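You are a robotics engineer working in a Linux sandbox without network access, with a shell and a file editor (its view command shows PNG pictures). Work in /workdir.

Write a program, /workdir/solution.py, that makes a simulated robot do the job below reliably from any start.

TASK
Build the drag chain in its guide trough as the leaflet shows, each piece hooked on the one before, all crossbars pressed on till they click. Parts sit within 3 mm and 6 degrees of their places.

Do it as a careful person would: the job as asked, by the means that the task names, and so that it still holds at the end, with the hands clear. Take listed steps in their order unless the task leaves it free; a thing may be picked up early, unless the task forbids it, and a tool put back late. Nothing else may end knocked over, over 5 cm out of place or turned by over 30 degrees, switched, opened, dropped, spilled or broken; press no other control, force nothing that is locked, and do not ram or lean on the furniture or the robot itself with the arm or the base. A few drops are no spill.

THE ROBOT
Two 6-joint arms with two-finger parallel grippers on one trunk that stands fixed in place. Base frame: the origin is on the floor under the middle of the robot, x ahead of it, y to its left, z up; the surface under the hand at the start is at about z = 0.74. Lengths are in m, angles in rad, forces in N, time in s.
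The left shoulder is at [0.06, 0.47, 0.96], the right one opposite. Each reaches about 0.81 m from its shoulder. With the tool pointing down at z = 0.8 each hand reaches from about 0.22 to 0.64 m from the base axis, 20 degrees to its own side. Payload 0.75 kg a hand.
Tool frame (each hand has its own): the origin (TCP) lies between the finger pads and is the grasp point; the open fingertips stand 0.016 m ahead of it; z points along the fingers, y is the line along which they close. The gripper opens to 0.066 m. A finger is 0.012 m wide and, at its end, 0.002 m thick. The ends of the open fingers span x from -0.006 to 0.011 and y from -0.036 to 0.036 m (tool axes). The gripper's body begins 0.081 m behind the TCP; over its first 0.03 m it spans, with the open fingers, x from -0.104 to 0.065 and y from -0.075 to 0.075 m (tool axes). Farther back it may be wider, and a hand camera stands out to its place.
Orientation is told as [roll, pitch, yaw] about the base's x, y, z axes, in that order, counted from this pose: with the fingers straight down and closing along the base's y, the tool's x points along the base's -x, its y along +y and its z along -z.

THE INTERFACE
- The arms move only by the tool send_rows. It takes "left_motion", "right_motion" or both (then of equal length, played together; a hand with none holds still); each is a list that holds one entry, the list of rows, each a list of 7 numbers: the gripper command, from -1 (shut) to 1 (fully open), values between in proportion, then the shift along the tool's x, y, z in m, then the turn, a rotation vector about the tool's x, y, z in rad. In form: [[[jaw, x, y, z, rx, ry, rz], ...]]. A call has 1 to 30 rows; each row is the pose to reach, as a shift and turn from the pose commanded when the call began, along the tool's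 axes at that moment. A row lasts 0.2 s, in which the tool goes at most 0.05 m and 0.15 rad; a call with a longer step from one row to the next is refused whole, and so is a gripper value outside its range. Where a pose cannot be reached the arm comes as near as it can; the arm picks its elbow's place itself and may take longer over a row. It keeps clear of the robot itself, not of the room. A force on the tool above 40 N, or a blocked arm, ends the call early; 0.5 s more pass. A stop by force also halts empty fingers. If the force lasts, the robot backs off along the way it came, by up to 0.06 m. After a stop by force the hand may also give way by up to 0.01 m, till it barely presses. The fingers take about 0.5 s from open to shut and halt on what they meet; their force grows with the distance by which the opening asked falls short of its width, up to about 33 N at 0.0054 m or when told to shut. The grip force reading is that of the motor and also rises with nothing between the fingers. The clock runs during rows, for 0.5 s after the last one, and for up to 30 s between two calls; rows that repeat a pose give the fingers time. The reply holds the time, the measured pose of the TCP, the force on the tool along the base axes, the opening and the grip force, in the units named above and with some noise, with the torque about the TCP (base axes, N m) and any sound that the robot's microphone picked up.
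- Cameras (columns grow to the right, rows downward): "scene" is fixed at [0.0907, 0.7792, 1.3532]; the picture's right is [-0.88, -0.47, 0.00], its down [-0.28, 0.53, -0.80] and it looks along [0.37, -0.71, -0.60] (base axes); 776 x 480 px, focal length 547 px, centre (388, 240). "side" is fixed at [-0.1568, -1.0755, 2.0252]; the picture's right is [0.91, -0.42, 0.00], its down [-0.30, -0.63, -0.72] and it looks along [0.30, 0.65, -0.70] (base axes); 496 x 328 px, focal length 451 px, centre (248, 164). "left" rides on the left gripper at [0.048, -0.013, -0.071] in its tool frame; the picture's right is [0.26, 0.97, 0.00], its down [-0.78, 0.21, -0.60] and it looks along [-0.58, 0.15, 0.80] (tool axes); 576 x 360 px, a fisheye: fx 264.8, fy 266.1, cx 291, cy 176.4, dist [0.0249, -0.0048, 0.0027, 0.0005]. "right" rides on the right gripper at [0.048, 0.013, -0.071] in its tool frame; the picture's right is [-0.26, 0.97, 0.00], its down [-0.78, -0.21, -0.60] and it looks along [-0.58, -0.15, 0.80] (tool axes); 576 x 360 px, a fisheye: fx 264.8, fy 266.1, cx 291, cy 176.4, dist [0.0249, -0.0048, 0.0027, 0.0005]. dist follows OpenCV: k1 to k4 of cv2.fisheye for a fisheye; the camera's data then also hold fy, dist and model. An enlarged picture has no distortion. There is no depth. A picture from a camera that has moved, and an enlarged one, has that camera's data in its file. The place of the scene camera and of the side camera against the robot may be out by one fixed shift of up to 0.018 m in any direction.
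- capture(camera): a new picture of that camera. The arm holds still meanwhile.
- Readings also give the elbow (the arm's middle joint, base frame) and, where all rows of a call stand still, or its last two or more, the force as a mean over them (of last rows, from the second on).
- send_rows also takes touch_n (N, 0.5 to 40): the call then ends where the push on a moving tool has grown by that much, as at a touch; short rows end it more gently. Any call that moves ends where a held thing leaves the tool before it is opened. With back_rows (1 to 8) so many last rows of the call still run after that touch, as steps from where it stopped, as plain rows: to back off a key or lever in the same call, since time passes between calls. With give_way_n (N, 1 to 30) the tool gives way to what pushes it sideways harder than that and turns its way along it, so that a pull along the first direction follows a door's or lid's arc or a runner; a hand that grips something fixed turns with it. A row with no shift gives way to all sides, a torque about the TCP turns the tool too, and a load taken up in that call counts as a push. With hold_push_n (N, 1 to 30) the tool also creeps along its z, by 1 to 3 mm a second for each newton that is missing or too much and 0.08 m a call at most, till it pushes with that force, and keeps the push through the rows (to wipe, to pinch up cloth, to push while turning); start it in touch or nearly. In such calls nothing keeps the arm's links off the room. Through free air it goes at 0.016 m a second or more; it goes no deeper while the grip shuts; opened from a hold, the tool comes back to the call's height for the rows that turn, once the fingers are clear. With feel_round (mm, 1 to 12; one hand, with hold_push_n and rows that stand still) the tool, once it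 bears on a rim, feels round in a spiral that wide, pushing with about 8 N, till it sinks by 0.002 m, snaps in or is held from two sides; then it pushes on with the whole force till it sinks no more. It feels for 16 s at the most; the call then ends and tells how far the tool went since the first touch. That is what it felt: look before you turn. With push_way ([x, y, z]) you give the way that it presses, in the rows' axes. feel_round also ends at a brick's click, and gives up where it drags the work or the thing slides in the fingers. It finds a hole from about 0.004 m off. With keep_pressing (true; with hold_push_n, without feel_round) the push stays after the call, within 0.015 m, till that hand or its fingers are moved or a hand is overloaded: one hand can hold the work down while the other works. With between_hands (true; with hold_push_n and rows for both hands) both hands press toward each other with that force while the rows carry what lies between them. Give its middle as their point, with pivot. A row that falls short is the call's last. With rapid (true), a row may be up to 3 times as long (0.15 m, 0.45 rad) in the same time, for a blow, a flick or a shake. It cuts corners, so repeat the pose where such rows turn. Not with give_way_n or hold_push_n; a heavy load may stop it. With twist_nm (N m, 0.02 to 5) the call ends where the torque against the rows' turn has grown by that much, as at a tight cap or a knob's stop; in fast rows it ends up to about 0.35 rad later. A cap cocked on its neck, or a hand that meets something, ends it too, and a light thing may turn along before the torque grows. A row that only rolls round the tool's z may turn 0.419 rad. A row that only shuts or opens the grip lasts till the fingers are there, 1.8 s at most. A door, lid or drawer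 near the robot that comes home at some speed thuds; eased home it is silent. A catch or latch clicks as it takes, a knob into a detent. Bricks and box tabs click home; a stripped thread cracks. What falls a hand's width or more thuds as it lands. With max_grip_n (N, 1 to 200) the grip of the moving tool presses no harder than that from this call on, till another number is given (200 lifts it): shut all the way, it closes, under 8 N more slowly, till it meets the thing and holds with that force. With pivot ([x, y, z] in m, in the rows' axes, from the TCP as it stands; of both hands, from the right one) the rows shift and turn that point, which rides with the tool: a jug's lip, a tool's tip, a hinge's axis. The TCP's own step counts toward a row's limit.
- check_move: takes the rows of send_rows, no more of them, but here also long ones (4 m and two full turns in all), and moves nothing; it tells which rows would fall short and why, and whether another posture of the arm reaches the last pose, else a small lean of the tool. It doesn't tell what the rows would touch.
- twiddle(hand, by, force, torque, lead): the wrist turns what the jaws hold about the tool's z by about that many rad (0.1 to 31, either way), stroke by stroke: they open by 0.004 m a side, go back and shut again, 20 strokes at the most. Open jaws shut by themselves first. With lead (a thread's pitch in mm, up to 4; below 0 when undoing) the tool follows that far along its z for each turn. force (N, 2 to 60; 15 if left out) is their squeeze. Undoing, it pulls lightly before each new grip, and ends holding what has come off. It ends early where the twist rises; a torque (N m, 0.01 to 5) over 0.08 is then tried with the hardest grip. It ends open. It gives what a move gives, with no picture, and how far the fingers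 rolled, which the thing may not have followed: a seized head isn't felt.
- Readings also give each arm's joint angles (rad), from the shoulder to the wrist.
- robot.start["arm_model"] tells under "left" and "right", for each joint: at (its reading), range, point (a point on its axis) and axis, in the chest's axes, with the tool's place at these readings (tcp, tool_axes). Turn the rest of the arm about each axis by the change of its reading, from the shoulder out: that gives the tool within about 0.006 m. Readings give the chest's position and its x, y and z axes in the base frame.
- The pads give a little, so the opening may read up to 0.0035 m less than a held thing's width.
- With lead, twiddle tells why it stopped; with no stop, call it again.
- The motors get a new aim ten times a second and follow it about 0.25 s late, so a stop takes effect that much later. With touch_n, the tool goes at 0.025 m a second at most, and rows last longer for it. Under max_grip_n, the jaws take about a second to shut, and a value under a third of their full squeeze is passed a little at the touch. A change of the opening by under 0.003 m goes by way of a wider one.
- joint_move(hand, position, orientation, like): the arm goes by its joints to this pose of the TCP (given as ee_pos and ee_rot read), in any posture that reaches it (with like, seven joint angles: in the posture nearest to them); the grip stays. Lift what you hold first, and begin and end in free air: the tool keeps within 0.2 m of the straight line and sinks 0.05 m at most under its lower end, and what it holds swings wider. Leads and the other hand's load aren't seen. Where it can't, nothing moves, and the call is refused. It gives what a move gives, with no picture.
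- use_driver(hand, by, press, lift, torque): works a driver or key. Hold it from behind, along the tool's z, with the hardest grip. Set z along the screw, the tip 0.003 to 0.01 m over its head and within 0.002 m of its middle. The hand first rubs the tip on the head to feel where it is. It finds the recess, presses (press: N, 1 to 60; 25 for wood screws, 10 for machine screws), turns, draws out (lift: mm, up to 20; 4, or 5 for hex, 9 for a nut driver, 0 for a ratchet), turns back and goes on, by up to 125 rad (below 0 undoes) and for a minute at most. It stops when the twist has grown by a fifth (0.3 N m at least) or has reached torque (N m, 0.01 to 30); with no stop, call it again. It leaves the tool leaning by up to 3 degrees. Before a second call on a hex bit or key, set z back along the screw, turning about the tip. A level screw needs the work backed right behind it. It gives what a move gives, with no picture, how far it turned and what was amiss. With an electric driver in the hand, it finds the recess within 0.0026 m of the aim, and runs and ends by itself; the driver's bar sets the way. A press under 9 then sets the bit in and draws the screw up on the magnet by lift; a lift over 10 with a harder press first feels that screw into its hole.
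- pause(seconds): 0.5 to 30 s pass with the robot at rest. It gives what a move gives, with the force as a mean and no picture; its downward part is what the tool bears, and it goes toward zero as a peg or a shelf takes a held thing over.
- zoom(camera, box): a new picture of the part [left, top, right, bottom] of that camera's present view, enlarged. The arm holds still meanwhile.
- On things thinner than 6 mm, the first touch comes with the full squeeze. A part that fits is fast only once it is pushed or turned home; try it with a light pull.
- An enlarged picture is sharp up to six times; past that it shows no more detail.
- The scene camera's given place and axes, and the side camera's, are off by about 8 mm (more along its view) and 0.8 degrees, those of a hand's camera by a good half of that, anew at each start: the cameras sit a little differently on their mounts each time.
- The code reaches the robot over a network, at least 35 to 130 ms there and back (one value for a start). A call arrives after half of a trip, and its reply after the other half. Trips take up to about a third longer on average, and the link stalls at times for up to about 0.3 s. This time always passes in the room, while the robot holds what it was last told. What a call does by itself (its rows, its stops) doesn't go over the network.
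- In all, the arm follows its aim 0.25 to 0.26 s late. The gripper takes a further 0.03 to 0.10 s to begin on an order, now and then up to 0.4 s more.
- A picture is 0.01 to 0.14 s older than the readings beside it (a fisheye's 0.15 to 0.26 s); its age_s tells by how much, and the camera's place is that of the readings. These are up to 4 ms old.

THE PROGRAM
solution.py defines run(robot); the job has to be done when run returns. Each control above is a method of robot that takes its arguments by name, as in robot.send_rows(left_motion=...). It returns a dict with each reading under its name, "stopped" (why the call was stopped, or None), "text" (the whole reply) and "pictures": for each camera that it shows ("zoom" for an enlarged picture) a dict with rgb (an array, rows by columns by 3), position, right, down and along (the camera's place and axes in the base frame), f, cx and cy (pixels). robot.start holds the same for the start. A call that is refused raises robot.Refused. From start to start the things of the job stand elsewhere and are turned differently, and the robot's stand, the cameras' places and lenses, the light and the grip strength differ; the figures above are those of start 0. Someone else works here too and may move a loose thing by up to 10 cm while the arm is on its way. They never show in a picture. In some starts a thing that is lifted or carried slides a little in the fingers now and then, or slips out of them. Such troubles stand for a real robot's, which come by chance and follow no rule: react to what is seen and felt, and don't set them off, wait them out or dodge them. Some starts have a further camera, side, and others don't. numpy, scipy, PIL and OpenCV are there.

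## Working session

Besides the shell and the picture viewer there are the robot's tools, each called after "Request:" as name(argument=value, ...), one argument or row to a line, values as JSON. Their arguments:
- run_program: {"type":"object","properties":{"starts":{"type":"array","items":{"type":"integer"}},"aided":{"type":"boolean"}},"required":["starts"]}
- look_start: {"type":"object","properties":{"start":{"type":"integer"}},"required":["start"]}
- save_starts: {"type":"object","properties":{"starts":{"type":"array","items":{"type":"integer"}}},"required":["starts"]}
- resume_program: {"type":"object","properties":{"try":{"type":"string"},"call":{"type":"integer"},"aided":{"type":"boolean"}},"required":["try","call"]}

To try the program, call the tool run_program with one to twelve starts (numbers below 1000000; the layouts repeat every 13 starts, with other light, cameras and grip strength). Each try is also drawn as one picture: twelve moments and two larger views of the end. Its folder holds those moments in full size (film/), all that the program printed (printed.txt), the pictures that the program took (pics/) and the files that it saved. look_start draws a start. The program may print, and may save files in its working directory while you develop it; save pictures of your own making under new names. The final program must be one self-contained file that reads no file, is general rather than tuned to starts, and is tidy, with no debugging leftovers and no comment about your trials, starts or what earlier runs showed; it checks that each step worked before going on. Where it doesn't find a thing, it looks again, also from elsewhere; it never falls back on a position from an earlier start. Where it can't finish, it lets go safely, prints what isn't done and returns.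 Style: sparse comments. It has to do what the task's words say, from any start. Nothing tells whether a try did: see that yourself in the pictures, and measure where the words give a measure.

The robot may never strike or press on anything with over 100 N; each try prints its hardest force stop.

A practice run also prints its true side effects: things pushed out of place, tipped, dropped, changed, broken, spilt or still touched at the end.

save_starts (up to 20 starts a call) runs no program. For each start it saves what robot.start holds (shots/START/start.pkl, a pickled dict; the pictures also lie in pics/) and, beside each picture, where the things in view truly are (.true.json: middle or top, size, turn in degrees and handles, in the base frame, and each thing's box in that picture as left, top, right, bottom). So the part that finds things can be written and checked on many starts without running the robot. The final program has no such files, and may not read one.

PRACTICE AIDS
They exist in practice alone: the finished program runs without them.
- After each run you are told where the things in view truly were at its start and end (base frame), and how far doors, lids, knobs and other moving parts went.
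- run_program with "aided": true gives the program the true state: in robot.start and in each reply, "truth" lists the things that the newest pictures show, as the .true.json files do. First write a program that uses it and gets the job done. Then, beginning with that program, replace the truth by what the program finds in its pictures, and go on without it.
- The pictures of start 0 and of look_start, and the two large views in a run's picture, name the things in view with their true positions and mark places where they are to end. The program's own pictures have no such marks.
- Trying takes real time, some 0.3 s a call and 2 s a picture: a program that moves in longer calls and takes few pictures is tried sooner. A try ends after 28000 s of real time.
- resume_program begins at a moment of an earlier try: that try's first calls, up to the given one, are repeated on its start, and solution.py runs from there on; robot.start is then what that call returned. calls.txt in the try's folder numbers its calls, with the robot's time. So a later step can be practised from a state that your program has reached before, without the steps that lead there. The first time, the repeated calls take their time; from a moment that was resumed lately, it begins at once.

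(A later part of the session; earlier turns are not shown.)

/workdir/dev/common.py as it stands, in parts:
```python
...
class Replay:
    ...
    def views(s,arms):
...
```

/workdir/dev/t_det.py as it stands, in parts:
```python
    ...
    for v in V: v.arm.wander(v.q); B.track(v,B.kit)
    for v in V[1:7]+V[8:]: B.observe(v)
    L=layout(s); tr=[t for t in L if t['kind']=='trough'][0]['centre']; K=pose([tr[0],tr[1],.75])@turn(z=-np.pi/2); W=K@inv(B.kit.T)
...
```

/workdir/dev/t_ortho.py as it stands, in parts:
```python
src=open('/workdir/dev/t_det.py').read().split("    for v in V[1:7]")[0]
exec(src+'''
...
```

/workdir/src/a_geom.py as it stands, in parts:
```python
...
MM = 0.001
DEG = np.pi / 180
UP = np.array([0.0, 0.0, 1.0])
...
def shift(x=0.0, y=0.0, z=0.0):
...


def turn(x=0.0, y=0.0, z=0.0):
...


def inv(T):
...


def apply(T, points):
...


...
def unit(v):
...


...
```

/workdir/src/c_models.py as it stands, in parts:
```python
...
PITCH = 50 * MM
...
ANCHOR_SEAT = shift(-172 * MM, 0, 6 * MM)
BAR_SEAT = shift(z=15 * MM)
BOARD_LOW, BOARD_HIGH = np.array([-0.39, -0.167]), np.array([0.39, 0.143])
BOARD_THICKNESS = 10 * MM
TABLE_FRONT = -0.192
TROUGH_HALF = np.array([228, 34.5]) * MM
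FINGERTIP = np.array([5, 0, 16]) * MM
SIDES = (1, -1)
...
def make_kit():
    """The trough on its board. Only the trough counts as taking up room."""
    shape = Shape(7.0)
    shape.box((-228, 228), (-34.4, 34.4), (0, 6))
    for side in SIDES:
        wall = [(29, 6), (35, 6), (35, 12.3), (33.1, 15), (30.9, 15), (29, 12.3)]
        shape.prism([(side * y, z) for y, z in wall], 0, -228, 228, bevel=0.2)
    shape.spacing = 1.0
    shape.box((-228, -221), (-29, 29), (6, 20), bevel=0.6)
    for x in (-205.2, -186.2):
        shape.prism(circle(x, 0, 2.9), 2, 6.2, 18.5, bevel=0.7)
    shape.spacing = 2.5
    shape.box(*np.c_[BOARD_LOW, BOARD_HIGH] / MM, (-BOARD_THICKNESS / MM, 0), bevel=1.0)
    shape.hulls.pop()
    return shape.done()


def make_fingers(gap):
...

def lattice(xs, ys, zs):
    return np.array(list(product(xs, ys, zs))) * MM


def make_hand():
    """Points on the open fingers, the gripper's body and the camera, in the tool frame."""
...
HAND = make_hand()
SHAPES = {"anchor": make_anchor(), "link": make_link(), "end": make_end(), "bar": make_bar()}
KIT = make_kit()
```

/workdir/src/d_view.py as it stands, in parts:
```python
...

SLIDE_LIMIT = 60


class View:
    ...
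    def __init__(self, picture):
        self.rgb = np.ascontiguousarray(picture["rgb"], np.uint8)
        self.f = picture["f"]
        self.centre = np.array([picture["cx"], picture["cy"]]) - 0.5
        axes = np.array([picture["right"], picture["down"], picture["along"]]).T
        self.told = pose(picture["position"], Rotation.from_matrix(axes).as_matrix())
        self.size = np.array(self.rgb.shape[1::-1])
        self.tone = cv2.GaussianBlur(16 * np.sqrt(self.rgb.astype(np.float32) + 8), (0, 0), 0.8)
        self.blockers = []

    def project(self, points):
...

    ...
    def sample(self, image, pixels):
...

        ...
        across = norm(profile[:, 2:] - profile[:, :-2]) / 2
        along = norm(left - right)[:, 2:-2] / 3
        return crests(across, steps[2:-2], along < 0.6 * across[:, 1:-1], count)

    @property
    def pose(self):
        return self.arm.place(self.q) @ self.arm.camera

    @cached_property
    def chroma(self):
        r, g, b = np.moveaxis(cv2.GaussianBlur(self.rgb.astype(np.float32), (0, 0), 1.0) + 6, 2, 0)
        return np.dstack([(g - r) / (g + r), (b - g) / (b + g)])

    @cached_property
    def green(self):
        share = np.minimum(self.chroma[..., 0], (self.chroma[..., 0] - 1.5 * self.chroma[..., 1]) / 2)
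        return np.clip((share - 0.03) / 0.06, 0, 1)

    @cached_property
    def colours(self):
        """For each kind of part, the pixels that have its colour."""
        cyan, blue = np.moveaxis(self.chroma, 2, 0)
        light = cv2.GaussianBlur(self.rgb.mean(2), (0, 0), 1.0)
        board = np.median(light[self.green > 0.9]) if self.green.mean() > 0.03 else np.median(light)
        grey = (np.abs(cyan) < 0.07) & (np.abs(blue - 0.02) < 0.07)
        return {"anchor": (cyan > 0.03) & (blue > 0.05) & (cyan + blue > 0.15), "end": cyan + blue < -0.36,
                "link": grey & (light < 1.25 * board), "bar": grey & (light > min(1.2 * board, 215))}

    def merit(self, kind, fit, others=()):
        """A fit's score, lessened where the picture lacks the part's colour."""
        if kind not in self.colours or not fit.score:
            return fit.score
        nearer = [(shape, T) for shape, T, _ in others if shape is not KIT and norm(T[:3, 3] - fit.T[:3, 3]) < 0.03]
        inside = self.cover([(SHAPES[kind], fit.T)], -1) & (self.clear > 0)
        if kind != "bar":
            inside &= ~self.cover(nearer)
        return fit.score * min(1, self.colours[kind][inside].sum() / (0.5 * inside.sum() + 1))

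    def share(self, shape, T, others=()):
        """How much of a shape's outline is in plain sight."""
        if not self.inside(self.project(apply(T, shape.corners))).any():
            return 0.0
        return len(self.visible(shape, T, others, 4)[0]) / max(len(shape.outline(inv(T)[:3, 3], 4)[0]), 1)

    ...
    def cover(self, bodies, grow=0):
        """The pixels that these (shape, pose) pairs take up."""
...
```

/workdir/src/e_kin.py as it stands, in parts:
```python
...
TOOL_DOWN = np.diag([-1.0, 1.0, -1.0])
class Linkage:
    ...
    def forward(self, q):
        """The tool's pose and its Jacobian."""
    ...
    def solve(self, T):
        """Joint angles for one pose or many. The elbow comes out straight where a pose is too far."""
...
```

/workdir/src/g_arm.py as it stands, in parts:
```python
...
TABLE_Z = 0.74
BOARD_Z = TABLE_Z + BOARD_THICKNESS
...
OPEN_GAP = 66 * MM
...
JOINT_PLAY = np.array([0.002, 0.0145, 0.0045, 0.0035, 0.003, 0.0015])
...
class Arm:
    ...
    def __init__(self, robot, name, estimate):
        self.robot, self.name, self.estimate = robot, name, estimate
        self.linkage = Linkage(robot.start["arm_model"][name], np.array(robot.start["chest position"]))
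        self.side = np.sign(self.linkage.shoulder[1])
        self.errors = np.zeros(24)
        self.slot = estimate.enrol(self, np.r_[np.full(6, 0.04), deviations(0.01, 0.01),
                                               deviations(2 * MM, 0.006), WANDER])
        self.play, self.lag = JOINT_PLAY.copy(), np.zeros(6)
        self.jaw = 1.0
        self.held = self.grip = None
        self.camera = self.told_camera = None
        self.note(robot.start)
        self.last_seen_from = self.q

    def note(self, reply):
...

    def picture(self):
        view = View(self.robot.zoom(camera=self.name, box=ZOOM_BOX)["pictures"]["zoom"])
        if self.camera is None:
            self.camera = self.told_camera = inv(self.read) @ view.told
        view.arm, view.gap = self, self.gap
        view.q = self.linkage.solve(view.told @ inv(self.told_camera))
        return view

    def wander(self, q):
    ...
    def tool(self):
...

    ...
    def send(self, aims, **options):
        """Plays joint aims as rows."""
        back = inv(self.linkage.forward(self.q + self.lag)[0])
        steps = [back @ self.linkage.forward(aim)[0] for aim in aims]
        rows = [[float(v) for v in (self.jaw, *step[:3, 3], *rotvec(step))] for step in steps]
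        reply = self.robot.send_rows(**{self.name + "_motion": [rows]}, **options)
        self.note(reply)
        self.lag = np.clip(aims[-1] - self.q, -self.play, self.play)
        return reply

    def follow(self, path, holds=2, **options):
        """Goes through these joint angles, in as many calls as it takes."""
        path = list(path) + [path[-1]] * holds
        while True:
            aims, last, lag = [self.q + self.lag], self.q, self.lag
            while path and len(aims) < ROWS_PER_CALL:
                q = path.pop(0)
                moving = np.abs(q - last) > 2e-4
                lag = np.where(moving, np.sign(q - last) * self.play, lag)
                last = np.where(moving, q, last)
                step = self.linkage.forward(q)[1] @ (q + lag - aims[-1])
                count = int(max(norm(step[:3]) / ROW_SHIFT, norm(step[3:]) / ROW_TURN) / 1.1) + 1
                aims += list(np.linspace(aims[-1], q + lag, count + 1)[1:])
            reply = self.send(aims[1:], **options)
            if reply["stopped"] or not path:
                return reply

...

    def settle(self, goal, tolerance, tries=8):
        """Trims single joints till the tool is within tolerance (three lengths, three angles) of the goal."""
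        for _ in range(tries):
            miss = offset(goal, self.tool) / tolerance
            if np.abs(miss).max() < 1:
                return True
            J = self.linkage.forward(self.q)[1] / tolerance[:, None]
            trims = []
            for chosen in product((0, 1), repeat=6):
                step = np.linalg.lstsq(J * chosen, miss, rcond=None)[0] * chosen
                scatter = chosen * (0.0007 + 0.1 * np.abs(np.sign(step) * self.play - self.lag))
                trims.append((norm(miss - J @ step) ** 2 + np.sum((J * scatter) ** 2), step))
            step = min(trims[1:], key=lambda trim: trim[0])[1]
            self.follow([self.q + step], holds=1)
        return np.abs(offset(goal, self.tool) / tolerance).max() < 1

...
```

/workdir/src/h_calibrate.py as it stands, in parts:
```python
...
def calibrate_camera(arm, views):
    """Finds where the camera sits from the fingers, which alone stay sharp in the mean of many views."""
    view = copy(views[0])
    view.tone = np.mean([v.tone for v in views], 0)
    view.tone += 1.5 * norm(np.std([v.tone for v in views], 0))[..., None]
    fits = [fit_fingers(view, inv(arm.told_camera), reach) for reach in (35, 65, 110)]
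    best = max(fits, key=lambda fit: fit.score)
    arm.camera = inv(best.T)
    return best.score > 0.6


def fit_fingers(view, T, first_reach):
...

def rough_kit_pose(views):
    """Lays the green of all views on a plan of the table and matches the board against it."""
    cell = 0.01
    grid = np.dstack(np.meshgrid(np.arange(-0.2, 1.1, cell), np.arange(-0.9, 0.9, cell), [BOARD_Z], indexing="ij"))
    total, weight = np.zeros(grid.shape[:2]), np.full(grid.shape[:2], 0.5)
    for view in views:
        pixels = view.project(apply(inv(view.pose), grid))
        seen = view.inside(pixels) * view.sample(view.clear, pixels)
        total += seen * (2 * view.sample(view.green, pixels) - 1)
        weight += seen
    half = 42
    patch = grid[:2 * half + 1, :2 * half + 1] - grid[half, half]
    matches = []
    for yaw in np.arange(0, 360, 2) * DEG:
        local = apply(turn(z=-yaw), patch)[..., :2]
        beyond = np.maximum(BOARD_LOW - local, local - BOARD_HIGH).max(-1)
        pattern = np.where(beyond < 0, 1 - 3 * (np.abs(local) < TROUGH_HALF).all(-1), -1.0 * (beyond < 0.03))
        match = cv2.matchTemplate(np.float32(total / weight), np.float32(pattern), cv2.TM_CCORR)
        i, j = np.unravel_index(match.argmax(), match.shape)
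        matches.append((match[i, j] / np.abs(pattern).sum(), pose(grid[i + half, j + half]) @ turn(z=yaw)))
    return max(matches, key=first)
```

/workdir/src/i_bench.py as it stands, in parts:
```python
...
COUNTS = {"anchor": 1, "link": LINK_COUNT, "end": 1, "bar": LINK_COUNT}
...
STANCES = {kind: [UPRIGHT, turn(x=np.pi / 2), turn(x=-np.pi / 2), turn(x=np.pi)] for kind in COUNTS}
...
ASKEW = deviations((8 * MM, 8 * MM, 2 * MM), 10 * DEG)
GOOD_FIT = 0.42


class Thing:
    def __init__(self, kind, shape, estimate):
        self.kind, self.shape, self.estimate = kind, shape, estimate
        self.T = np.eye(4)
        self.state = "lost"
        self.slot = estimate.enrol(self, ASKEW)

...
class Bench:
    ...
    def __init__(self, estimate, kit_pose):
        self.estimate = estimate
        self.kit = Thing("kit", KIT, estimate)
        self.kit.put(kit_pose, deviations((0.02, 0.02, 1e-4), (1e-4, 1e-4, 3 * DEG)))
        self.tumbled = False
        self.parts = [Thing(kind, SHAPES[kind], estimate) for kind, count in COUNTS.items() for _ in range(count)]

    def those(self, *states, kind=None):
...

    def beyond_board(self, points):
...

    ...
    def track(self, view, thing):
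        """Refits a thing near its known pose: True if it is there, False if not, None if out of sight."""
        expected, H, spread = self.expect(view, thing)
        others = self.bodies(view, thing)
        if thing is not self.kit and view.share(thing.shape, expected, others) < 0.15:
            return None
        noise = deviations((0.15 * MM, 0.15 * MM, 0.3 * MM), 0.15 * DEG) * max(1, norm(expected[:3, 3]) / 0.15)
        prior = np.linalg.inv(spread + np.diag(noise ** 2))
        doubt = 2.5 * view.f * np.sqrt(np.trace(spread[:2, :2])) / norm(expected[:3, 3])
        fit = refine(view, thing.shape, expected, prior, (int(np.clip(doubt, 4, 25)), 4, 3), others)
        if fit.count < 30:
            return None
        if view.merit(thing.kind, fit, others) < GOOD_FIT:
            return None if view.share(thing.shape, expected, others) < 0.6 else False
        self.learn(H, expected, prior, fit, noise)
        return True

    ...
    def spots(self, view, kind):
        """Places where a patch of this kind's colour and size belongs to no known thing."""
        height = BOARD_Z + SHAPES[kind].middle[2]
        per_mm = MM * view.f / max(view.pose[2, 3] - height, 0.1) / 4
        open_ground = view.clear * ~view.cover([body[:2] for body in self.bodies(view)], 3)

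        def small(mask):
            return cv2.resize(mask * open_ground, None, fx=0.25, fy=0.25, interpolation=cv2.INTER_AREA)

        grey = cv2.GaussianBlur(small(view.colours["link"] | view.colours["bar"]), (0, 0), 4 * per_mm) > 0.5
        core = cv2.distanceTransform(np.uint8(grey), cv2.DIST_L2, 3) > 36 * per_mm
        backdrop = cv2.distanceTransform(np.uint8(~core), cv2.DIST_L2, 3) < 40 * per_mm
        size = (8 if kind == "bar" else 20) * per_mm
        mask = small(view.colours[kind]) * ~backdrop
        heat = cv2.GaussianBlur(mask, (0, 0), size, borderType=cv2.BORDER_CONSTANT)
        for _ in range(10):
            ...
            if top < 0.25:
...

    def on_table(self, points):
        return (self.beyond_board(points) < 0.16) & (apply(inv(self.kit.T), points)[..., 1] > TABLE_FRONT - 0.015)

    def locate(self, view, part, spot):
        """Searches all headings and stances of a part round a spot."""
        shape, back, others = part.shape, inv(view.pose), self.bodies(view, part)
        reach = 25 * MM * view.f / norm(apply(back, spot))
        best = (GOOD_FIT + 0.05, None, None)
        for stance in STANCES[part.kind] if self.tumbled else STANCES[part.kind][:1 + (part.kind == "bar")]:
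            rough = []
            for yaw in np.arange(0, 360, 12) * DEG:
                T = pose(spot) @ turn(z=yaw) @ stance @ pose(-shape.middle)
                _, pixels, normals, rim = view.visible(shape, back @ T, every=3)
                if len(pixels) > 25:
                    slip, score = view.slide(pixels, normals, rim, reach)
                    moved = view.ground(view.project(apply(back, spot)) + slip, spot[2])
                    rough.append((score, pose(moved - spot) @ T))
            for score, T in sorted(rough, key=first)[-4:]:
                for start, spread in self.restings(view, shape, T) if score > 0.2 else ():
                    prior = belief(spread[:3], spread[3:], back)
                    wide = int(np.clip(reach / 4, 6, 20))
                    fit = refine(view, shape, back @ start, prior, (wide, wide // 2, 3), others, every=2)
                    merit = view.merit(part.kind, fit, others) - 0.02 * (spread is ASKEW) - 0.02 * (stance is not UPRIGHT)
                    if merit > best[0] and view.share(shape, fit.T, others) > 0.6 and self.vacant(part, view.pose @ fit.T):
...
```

View /workdir/pics/m0.png

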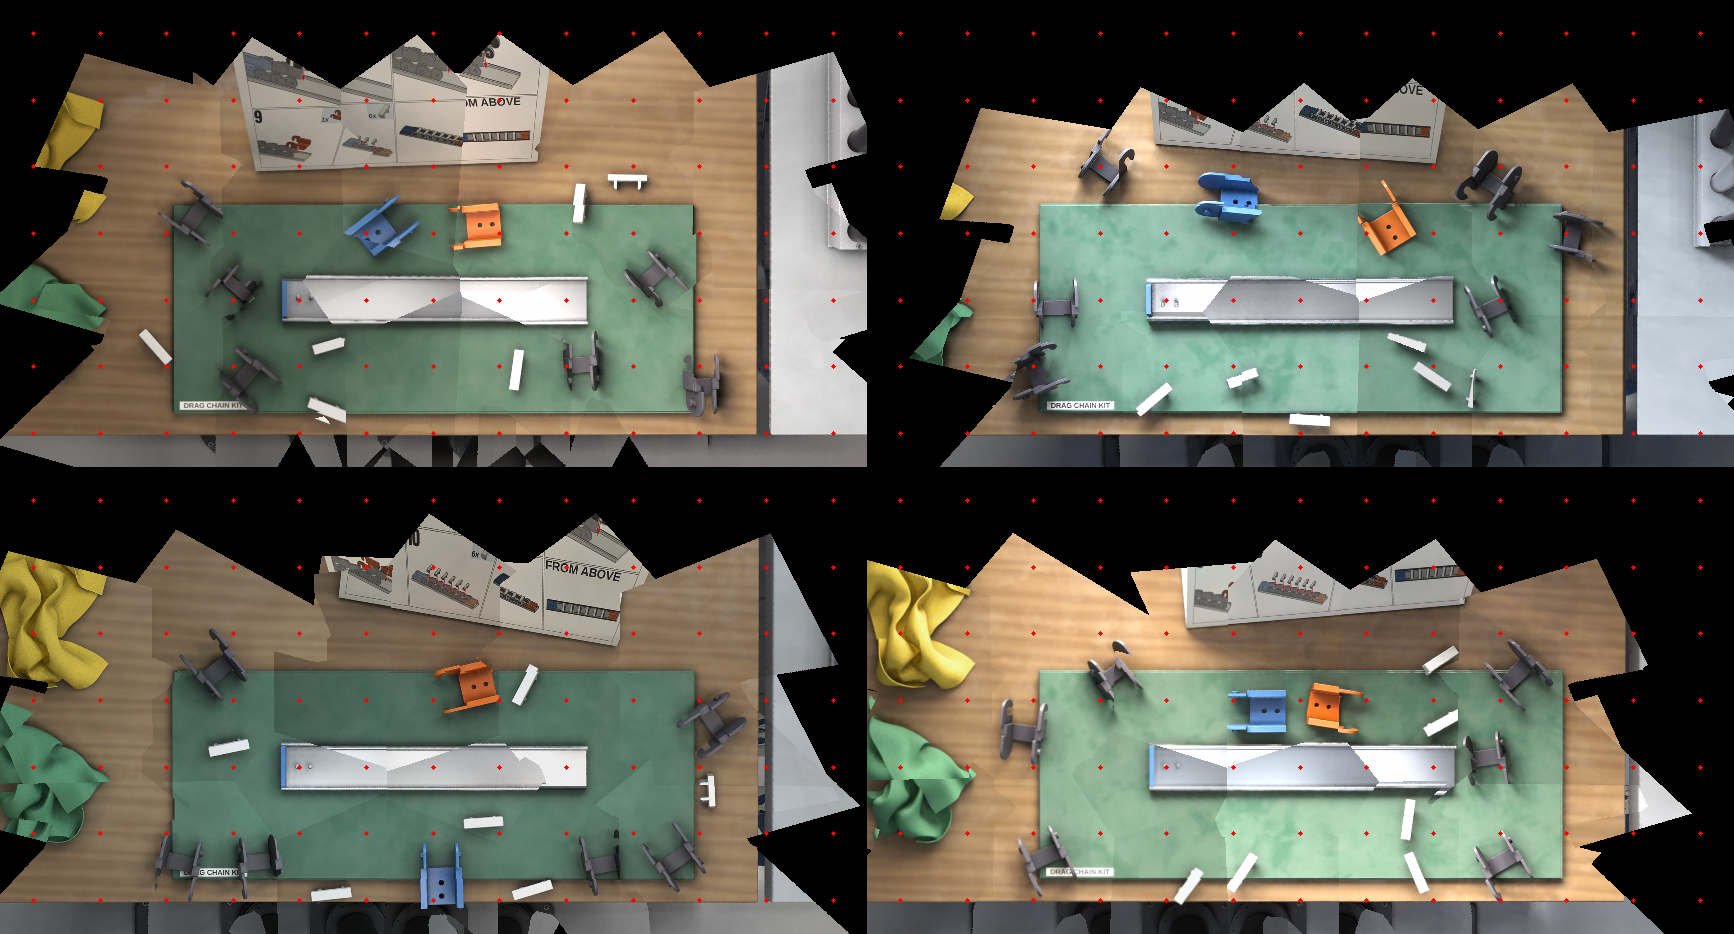

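```bash
cd /workdir; python3 - <<'E'
p='/workdir/src/c_models.py'; s=open(p).read()
s=s.replace("TABLE_FRONT = -0.192","TABLE_FRONT = -0.202")
s=s.replace("    shape.hulls.pop()","    shape.hulls[-1] = lattice((-381, -279), (-164, -152), (0,))")
s=s.replace('"""The trough on its board. Only the trough counts as taking up room."""','"""The trough on its board. Its hulls are what is not green: the trough and the label."""')
a=s.index("def lattice"); b=s.index("SHAPES = {")
s=s[:a]+s[b:]
s=s.replace('''KIT = make_kit()
''','''KIT = make_kit()
FINGER = np.vstack([lattice((-1, 5, 11), (0, 3), (16,)), lattice((-4, 4, 12), (1, 7), (8,)),
                    lattice((-8, 2, 13), (2, 12), (-2,)), lattice((-13, 1, 15), (3, 18), (-14,))])
PALM = np.vstack([lattice(np.linspace(-104, 65, 9), (-75, 75), (-81,)),
                  lattice((-104, 65), np.linspace(-50, 50, 5), (-81,)), lattice((65,), (-30, 0, 30), (-68,))])
HAND = np.vstack([lattice((-1, 11), (-36, 36), (16,)), PALM])
''')
open(p,'w').write(s)
p='/workdir/src/b_shape.py'; s=open(p).read()
s+='''def lattice(xs, ys, zs):
    return np.array(list(product(xs, ys, zs))) * MM


'''
open(p,'w').write(s)

p='/workdir/src/d_view.py'; s=open(p).read()
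a=s.index("    @cached_property\n    def colours"); b=s.index("    def share(")
s=s[:a]+'''    @cached_property
    def grey(self):
        return (np.abs(self.chroma - (0, 0.02)) < 0.07).all(-1)

    @cached_property
    def colours(self):
        """For each kind of part, the pixels that have its colour."""
        cyan, blue = np.moveaxis(self.chroma, 2, 0)
        light = cv2.GaussianBlur(self.rgb.mean(2), (0, 0), 1.0)
        board = np.median(light[self.green > 0.5]) if self.green.mean() > 0.03 else np.median(light)
        return {"anchor": (cyan > 0.03) & (blue > 0.05) & (cyan + blue > 0.15), "end": cyan + blue < -0.36,
                "link": self.grey & (light < 1.25 * board), "bar": self.grey & (light > min(1.2 * board, 215))}

    def merit(self, kind, fit):
        """A fit's score, lessened where the picture lacks the part's colour."""
        if kind not in self.colours or not fit.score:
            return fit.score
        inside = self.cover([(SHAPES[kind], fit.T)], -1) & (self.clear > 0)
        own, filled = (mask[inside].sum() / (inside.sum() + 1) for mask in (self.colours[kind], self.colours[kind] | self.grey))
        return fit.score * min(1, own / 0.3) * min(1, filled / 0.8) + LENIENCY[kind]

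'''+s[b:]
s=s.replace("SLIDE_LIMIT = 60\n",'SLIDE_LIMIT = 60\nLENIENCY = {"anchor": 0.0, "end": 0.0, "link": 0.08, "bar": -0.05}\n')
open(p,'w').write(s)

p='/workdir/src/h_calibrate.py'; s=open(p).read()
a=s.index("def rough_kit_pose"); b=s.index("    half = 42")
s=s[:a]+'''def plan_view(views, grid, layer):
    """The sum of a layer of the pictures at these points, and how many pictures show each."""
    total, count = np.zeros((2, *grid.shape[:2]), np.float32)
    for view in views:
        pixels = view.project(apply(inv(view.pose), grid))
        seen = view.inside(pixels) * view.sample(view.clear, pixels)
        total += seen * view.sample(np.float32(layer(view)), pixels)
        count += seen
    return total, count


def rough_kit_pose(views):
    """Lays the green of all views on a plan of the table and matches the board against it."""
    grid = np.dstack(np.meshgrid(np.arange(-0.2, 1.1, 0.01), np.arange(-0.9, 0.9, 0.01), [BOARD_Z], indexing="ij"))
    total, count = plan_view(views, grid, lambda view: 2 * view.green - 1)
'''+s[b:]
s=s.replace("np.float32(total / weight)","total / (count + 0.5)")
open(p,'w').write(s)

p='/workdir/src/i_bench.py'; s=open(p).read()
s=s.replace("fit, others) <","fit) <").replace("view.merit(part.kind, fit, others)","view.merit(part.kind, fit)")
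s=s.replace('small(view.colours["link"] | view.colours["bar"])','small(view.grey)')
a=s.index("    def on_table"); b=s.index("    def locate(")
s=s[:a]+'''    def on_table(self, points):
        ahead = apply(inv(self.kit.T), points)[..., 1] > TABLE_FRONT - 0.01
        return ahead & (self.beyond_board(points) < 0.16) & (self.before_leaflet(points) > -0.005)

    def map_leaflet(self, views):
        """The leaflet is the large grey patch behind the board."""
        behind = np.arange(BOARD_HIGH[1] + 0.01, 0.45, 0.005)
        grid = apply(self.kit.T, np.dstack(np.meshgrid(ALONG, behind, [-BOARD_THICKNESS], indexing="ij")))
        total, count = plan_view(views, grid, lambda view: view.grey)
        paper = np.uint8(cv2.blur(np.float32(total >= 0.7 * count), (3, 3)) > 0.4)
        paper = cv2.morphologyEx(paper, cv2.MORPH_CLOSE, np.ones((3, 3)))
        paper = cv2.morphologyEx(paper, cv2.MORPH_OPEN, np.ones((15, 13))) & (count > 0.5)
        foot = np.where(paper.sum(1) > 5, behind[paper.argmax(1)], 1.0)
        self.leaflet = cv2.erode(foot, np.ones((7, 1))).ravel()

    def before_leaflet(self, points):
        x, y, z = np.moveaxis(apply(inv(self.kit.T), points), -1, 0)
        return np.interp(x, ALONG, self.leaflet) + LEAFLET_LEAN * z - y

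'''+s[b:]
s=s.replace("GOOD_FIT = 0.42\n","GOOD_FIT = 0.42\nALONG = np.arange(-0.6, 0.6, 0.005)\nLEAFLET_LEAN = 0.4\n")
s=s.replace("        self.tumbled = False\n","        self.leaflet = np.ones(len(ALONG))\n        self.tumbled = False\n")
open(p,'w').write(s)

p='/workdir/src/g_arm.py'; s=open(p).read()
a=s.index("    def settle(")
s=s[:a]+'''    def push(self, shifts, **options):
        """Shifts the aim by these offsets in turn, without turning it."""
        rows = [[self.jaw, *map(float, step @ self.tool[:3, :3]), 0.0, 0.0, 0.0] for step in np.array(shifts)]
        aim = self.linkage.solve(pose(shifts[-1]) @ self.linkage.forward(self.q + self.lag)[0])
        return self.play_rows(rows, aim, options)

    def squeeze(self, gap, **options):
        self.jaw = float(2 * min(gap / OPEN_GAP, 1) - 1)
        return self.push(np.zeros((3, 3)), **options)

    def miss(self, goal, point):
        return apply(goal, point) - apply(self.tool, point)

    def steer(self, goal, point, tolerance, tries=10):
        """Sinks a point of the tool to its goal in short steps, and trims it along the tool's level axes."""
        across = unit(goal[:3, 1] * (1, 1, 0))
        axes = np.array([np.cross(across, UP), across, UP])
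        for _ in range(tries):
            miss = axes @ self.miss(goal, point)
            off = np.abs(miss) > tolerance
            if not off.any():
                return True
            step = (0.7 * miss + 0.3 * MM * np.sign(miss) * off) @ axes
            self.push([step / 2, step, step])
        return False


'''
s=s.replace('''        reply = self.robot.send_rows(**{self.name + "_motion": [rows]}, **options)
        self.note(reply)
        self.lag = np.clip(aims[-1] - self.q, -self.play, self.play)
''','''        return self.play_rows(rows, aims[-1], options)

    def play_rows(self, rows, aim, options):
        reply = self.robot.send_rows(**{self.name + "_motion": [rows]}, **options)
        self.note(reply)
        self.lag = np.clip(aim - self.q, -JOINT_PLAY, JOINT_PLAY)
        self.clicks += "click" in reply["text"]
''').replace("self.play, self.lag = JOINT_PLAY.copy(), np.zeros(6)","self.lag = np.zeros(6)\n        self.clicks = 0").replace("* self.play,","* JOINT_PLAY,")
s=s.replace('''        view.q = self.linkage.solve(view.told @ inv(self.told_camera))
''','''        view.q = self.linkage.solve(view.told @ inv(self.told_camera))
        view.block([(make_fingers(self.gap), inv(self.camera), 0.7 * MM)])
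''')
open(p,'w').write(s)
p='/workdir/src/d_view.py'; s=open(p).read()
s=s.replace('''    @cached_property
    def clear(self):
        return np.float32(~self.cover([(shape, T) for shape, T, _ in self.blockers], 6))
''','''    def block(self, blockers):
        """Sets the (shape, pose, margin) bodies that hide part of the picture."""
        self.blockers = blockers
        self.clear = np.float32(~self.cover([blocker[:2] for blocker in blockers], 6))
''').replace("        self.blockers = []\n","        self.block([])\n")
open(p,'w').write(s)
p='/workdir/src/h_calibrate.py'; s=open(p).read()
s=s.replace("    view = copy(views[0])\n","    view = copy(views[0])\n    view.block([])\n")
s=s.replace("    arm.camera = inv(best.T)\n","    arm.camera = inv(best.T)\n    for view in views:\n        view.block([(make_fingers(view.gap), best.T, 0.7 * MM)])\n")
open(p,'w').write(s)
E
cat > src/j_plan.py <<'E'
# ---------------------------------------------------------------- planning

NEVER = 1000.0
REGRASP_COST = 3.0
CELL = 2 * MM


class Grasp:
    """A pose of the tool in a part's frame. Only a true one is good for fitting the part."""

    def __init__(self, point, width, spin, pitch, roll=0, cost=0.0, true=True):
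        self.point, self.width = np.array(point) * MM, width * MM
        self.T = (pose(self.point) @ turn(z=spin * DEG) @ turn(x=roll * DEG) @ turn(y=pitch * DEG)
                  @ pose(rotation=TOOL_DOWN) @ pose(-FINGERTIP))
        self.opening = min(OPEN_GAP, self.width + 22 * MM)
        finger = FINGER + (0, self.opening / 2, 0)
        self.fingers = np.vstack([finger, finger * (1, -1, 1)])
        self.cost = cost + abs(roll) / 4
        self.true = true and roll == 0 and abs(pitch) <= 35
        self.name = f"{point} s{spin} p{pitch} r{roll}"


def make_grasps(kind):
    if kind == "bar":
        ends = [Grasp((-2 * np.sin(pitch * DEG) * np.cos(spin * DEG), 0, 16.5 - 2 * np.cos(pitch * DEG)), 56, spin, pitch, roll, BAR_END_COST)
                for spin, pitch, roll in product((0, 180), range(-180, 180, 5), (0,))]
        return ends + [Grasp((0, 0, 12), 13, spin, pitch, roll)
                       for spin, pitch, roll in product((90, -90), range(-60, 50, 10), (0, -8, 8))]
    places = {"link": (0,), "anchor": (-19, -36, 0), "end": (4, 18, 34)}[kind]
    grasps = [Grasp((x, 0, 17), 56, spin, pitch, roll, abs(x - places[0]) / 20)
              for x, spin, pitch, roll in product(places, (0, 180), range(-60, 50, 10), (0, -5, 5, -10, 10))]
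    if kind != "link":
        grasps += [Grasp((x, side * 24, 16), 8, spin, pitch, roll, 4, False) for x, side, spin, pitch, roll
                   in product(places[1:], SIDES, (0, 180), range(-60, 50, 10), (0, -15, 15, -30, 30))]
    return grasps


BAR_END_COST = 0.5
GRASPS = {kind: make_grasps(kind) for kind in COUNTS}


def carry(poses, points):
    return points @ np.swapaxes(poses[..., :3, :3], -1, -2) + poses[..., None, :3, 3]


class Terrain:
    """The heights of what stands on the table, but for one part."""

    def __init__(self, bench, but=None):
        self.bench = bench
        self.to_map = shift(0.7, 0.4) @ inv(bench.kit.T)
        heights = np.full((450, 700), TABLE_Z, np.float32)
        heights[:, :110] += 0.05
        heights[:, 640:] += 0.15
        board = np.array([(*corner, 0) for corner in product(*np.c_[BOARD_LOW, BOARD_HIGH])])
        hulls = [apply(thing.T, hull) for thing in [bench.kit, *bench.those("loose", "fitted")]
                 if thing is not but for hull in thing.shape.hulls]
        for hull in sorted(hulls + [apply(bench.kit.T, board)], key=lambda hull: hull[:, 2].max()):
            outline = cv2.convexHull(np.int32(apply(self.to_map, hull)[:, :2] / CELL))
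            cv2.fillConvexPoly(heights, outline, hull[:, 2].max())
        self.fine, self.coarse = (cv2.dilate(heights, cv2.getStructuringElement(cv2.MORPH_ELLIPSE, (n, n))) for n in (3, 11))

    def room(self, points, heights):
        cells = np.int32(apply(self.to_map, points)[..., :2] / CELL).clip(0, np.array(heights.shape[::-1]) - 1)
        return (points[..., 2] - heights[cells[..., 1], cells[..., 0]]).min(-1)

    def costs(self, arms, grasps, poses):
        """How awkward it is for each arm to hold a part at each pose by each grasp: [pose, arm, grasp]."""
        tools = np.array(poses)[:, None] @ np.array([grasp.T for grasp in grasps])
        fingers = np.array([grasp.fingers for grasp in grasps])
        costs = np.full((len(poses), len(arms), len(grasps)), NEVER)
        for a, arm in enumerate(arms):
            p, g = np.nonzero(tools[..., 2, 2] < -0.35)
            freedom = np.minimum(arm.freedom(tools[p, g]), arm.freedom(shift(z=0.06) @ tools[p, g]) + 0.05)
            p, g, freedom = (values[freedom > 0.25] for values in (p, g, freedom))
            palm = carry(tools[p, g], PALM)
            room = np.minimum(self.room(carry(tools[p, g], fingers[g]), self.fine) * 2,
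                              self.room(palm, self.coarse) - 5 * MM)
            leaflet = self.bench.before_leaflet(palm).min(-1)
            costs[p, a, g] = ((np.arccos(-tools[p, g, 2, 2].clip(-1, 1)) / (30 * DEG)) ** 2
                              + 6 * np.maximum(0.65 - freedom, 0) + NEVER * (room < 0)
                              + np.maximum(1 - room / (8 * MM), 0) + np.maximum(10 - leaflet / MM, 0) / 2)
        return costs + [grasp.cost / 2 for grasp in grasps]

    def parking(self, kind, limit=300):
        """Free poses on the board, most of them where both arms can reach."""
        shape, poses = SHAPES[kind], []
        spots = apply(self.bench.kit.T, lattice(range(-360, 361, 15), range(-140, 116, 12), (0,)))
        for stance, yaw in product(STANCES[kind][:1 + (kind == "bar")], np.arange(0, 360, 30) * DEG):
            T = turn(z=yaw) @ stance @ pose(-shape.middle)
            T = shift(z=-apply(T, shape.corners)[:, 2].min()) @ T
            shadow = np.unique(np.round(apply(T, shape.points) * (1, 1, 0) / (5 * MM)), axis=0) * 5 * MM
            poses += [pose(spot) @ T for spot in spots[self.room(spots[:, None] + shadow, self.coarse) > -2 * MM]]
        poses = np.array(poses)
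        rank = (np.abs(poses[:, 1, 3]) + 0.03) ** 2 * np.random.default_rng(0).random(len(poses))
        return poses[np.argsort(rank)[:limit]]


class Move:
    """One pick and place: to the seat, or to a parking pose if there is one."""

    def __init__(self, cost, part, arm, grasp, parking):
        self.cost, self.part, self.arm, self.grasp, self.parking = cost, part, arm, grasp, parking


def plan_move(bench, arms, parts, seat):
    """The first move of the easiest way to get one of these parts to the seat, or None."""
    kind, terrain = parts[0].kind, Terrain(bench, parts[0] if len(parts) == 1 else None)
    grasps = GRASPS[kind]
    seats = [seat, seat @ turn(z=np.pi)] if kind == "bar" else [seat]
    finish = 1.5 * terrain.costs(arms, grasps, [shift(z=SEAT_RELIEF[kind]) @ T for T in seats]).min(0)
    finish += [0 if grasp.true else NEVER for grasp in grasps]
    picks = np.vstack([Terrain(bench, part).costs(arms, grasps, [part.T]) + part.mishaps for part in parts])
    onward, via = finish, None
    if (picks + finish).min() > REGRASP_COST:
        parking = terrain.parking(kind)
        parked = terrain.costs(arms, grasps, parking)
        for _ in range(3):
            via = parked + REGRASP_COST + (parked + onward).min((1, 2))[:, None, None]
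            onward = np.minimum(finish, via.min(0))
    total = picks + onward
    p, a, g = np.unravel_index(total.argmin(), total.shape)
    if total[p, a, g] >= NEVER:
        return None
    direct = finish[a, g] <= onward[a, g]
    return Move(total[p, a, g], parts[p], arms[a], grasps[g], None if direct else parking[via[:, a, g].argmin()])


SEAT_RELIEF = {"anchor": 5 * MM, "link": 20 * MM, "end": 20 * MM, "bar": 12 * MM}


E
sed -i 's/        self.state = "lost"\n//; s/^        self.state = "lost"$/        self.state = "lost"\n        self.mishaps = 0.0/' src/i_bench.py
cat > dev/t_plan.py <<'E'
src=open('/workdir/dev/t_det.py').read().replace("    for v in V[1:7]","    B.map_leaflet(V)\n    for v in V[1:7]")
exec(src+'''
    ix=np.flatnonzero(B.leaflet<.9); print('  leaflet',ALONG[ix[[0,-1]]],B.leaflet[ix][::12])
    seats=[('anchor',0)]+[('link',i) for i in range(1,7)]+[('end',7)]+[('bar',i) for i in range(1,7)]; t0=time.time(); n=0
    for kind,i in seats:
        seat=B.kit.T@ANCHOR_SEAT@shift(PITCH*i)@(BAR_SEAT if kind=='bar' else np.eye(4))
        for it in range(4):
            m=plan_move(B,arms,B.those('loose',kind=kind),seat); n+=1
            if m is None: print('  NO PLAN',kind,i,[p.middle for p in B.those('loose',kind=kind)]); break
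            if m.cost>6: print('  ',kind,i,round(m.cost,1),m.part.middle,m.arm.name,m.grasp.name[-16:],None if m.parking is None else (m.parking[:3,3],round(m.parking[2,2])))
            if m.parking is None: m.part.T=seat; m.part.state='fitted'; break
            m.part.T=m.parking
    print('  moves',n,'time',round(time.time()-t0))
''')
E
sed -i "s/'merits',.*)$/'min merit',min(p.merit for p in B.those('loose')))/" dev/t_det.py; python3 dev/t_plan.py
```

```text
26 time 9.0 min merit 0.4905347251182641
  leaflet [-0.31  0.6 ] [0.33 0.2  0.2  0.2  0.2  0.21 0.21 0.21 0.33 0.15 0.15]
   end 7 9.3 [ 0.55 -0.02  0.77] right 0, 17) s0 p30 r5 (array([ 0.33, -0.02,  0.75]), 1)
   bar 6 12.0 [ 0.61 -0.25  0.75] right 3)) s180 p105 r0 (array([ 0.33, -0.05,  0.76]), 0)
   bar 6 6.9 [ 0.32 -0.05  0.76] right 16)) s180 p35 r0 None
  moves 16 time 3
28 time 8.2 min merit 0.6367284638898816
    bar [0.307, 0.073, 0.75] [-0.49  0.04  4.32] 0 3 0 0.65
  leaflet [-0.23  0.6 ] [0.25 0.23 0.23 0.22 0.22 0.22 0.21 0.21 0.15 0.15]
   anchor 0 16.4 [0.63 0.2  0.77] left  16) s0 p10 r-30 (array([0.39, 0.03, 0.75]), 1)
   link 5 7.7 [0.68 0.38 0.76] left 0, 17) s0 p20 r0 (array([0.39, 0.37, 0.75]), 1)
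  NO PLAN link 6 [array([ 0.65, -0.21,  0.76])]
  moves 19 time 5
30 time 7.1 min merit 0.48167538529082304
  leaflet [-0.27  0.6 ] [0.27 0.25 0.25 0.24 0.24 0.23 0.23 0.28 0.15 0.15]
   link 6 8.5 [ 0.66 -0.29  0.76] right 17) s180 p30 r-5 (array([ 0.39, -0.11,  0.75]), 1)
  NO PLAN bar 6 [array([ 0.58, -0.  ,  0.76])]
  moves 15 time 3
31 time 10.4 min merit 0.5714812022127174
    bar [0.302, -0.216, 0.75] [-0.35 -0.84  4.35] 0 3 0 0.75
    bar [0.602, -0.206, 0.76] [1.1  0.81 1.63] 0 9 0 0.8
  leaflet [-0.1  0.6] [0.25 0.24 0.23 0.21 0.2  0.2  0.2  0.27 0.15 0.15]
   end 7 12.0 [ 0.6  -0.11  0.77] right , 16) s0 p10 r15 (array([ 0.37, -0.05,  0.75]), 1)
  moves 17 time 3
33 time 8.7 min merit 0.5106981088917055
    bar [0.367, 0.233, 0.76] [326.01  17.86  -9.46] -70 1 0 0.51
  leaflet [-0.24  0.6 ] [0.24 0.2  0.2  0.2  0.21 0.21 0.22 0.23 0.15 0.15]
   bar 6 6.9 [0.69 0.25 0.75] left , 12) s90 p30 r0 (array([ 0.34, -0.03,  0.75]), 1)
  moves 16 time 2
35 time 8.7 min merit 0.5198895630342243
    link [0.467, -0.33, 0.767] [-0.98 -0.43 -1.61] 0 5 0 0.55
    bar [0.296, 0.044, 0.75] [-0.39 -0.07  4.31] 0 2 0 0.7
  leaflet [-0.13  0.6 ] [0.27 0.21 0.21 0.21 0.21 0.21 0.21 0.21 0.15 0.15]
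   link 6 48.2 [ 0.67 -0.31  0.76] right , 17) s0 p20 r10 (array([ 0.39, -0.23,  0.75]), 1)
   end 7 11.5 [ 0.59 -0.14  0.77] right 4, 16) s0 p0 r15 (array([ 0.38, -0.02,  0.75]), 1)
  moves 16 time 4
36 time 10.3 min merit 0.5702809985638203
    bar [0.315, -0.231, 0.757] [0.85 0.24 1.96] 4 23 31 0.67
    bar [0.315, -0.374, 0.747] [-1.82 -3.7   2.35] 0 56 90 0.63
  leaflet [-0.1  0.6] [0.22 0.22 0.23 0.23 0.24 0.24 0.25 0.15 0.15]
  NO PLAN end 7 [array([ 0.64, -0.  ,  0.77])]
  NO PLAN bar 6 [array([0.63, 0.13, 0.76])]
  moves 14 time 3
37 time 8.5 min merit 0.5351863553893474
  leaflet [-0.14  0.52] [0.28 0.22 0.22 0.23 0.23 0.24 0.24 0.15]
   anchor 0 8.3 [ 0.56 -0.05  0.77] right , 17) s0 p-30 r0 (array([0.39, 0.02, 0.75]), 1)
   link 6 8.3 [0.61 0.16 0.77] left 17) s180 p10 r10 (array([ 0.38, -0.04,  0.75]), 1)
  moves 17 time 2
```

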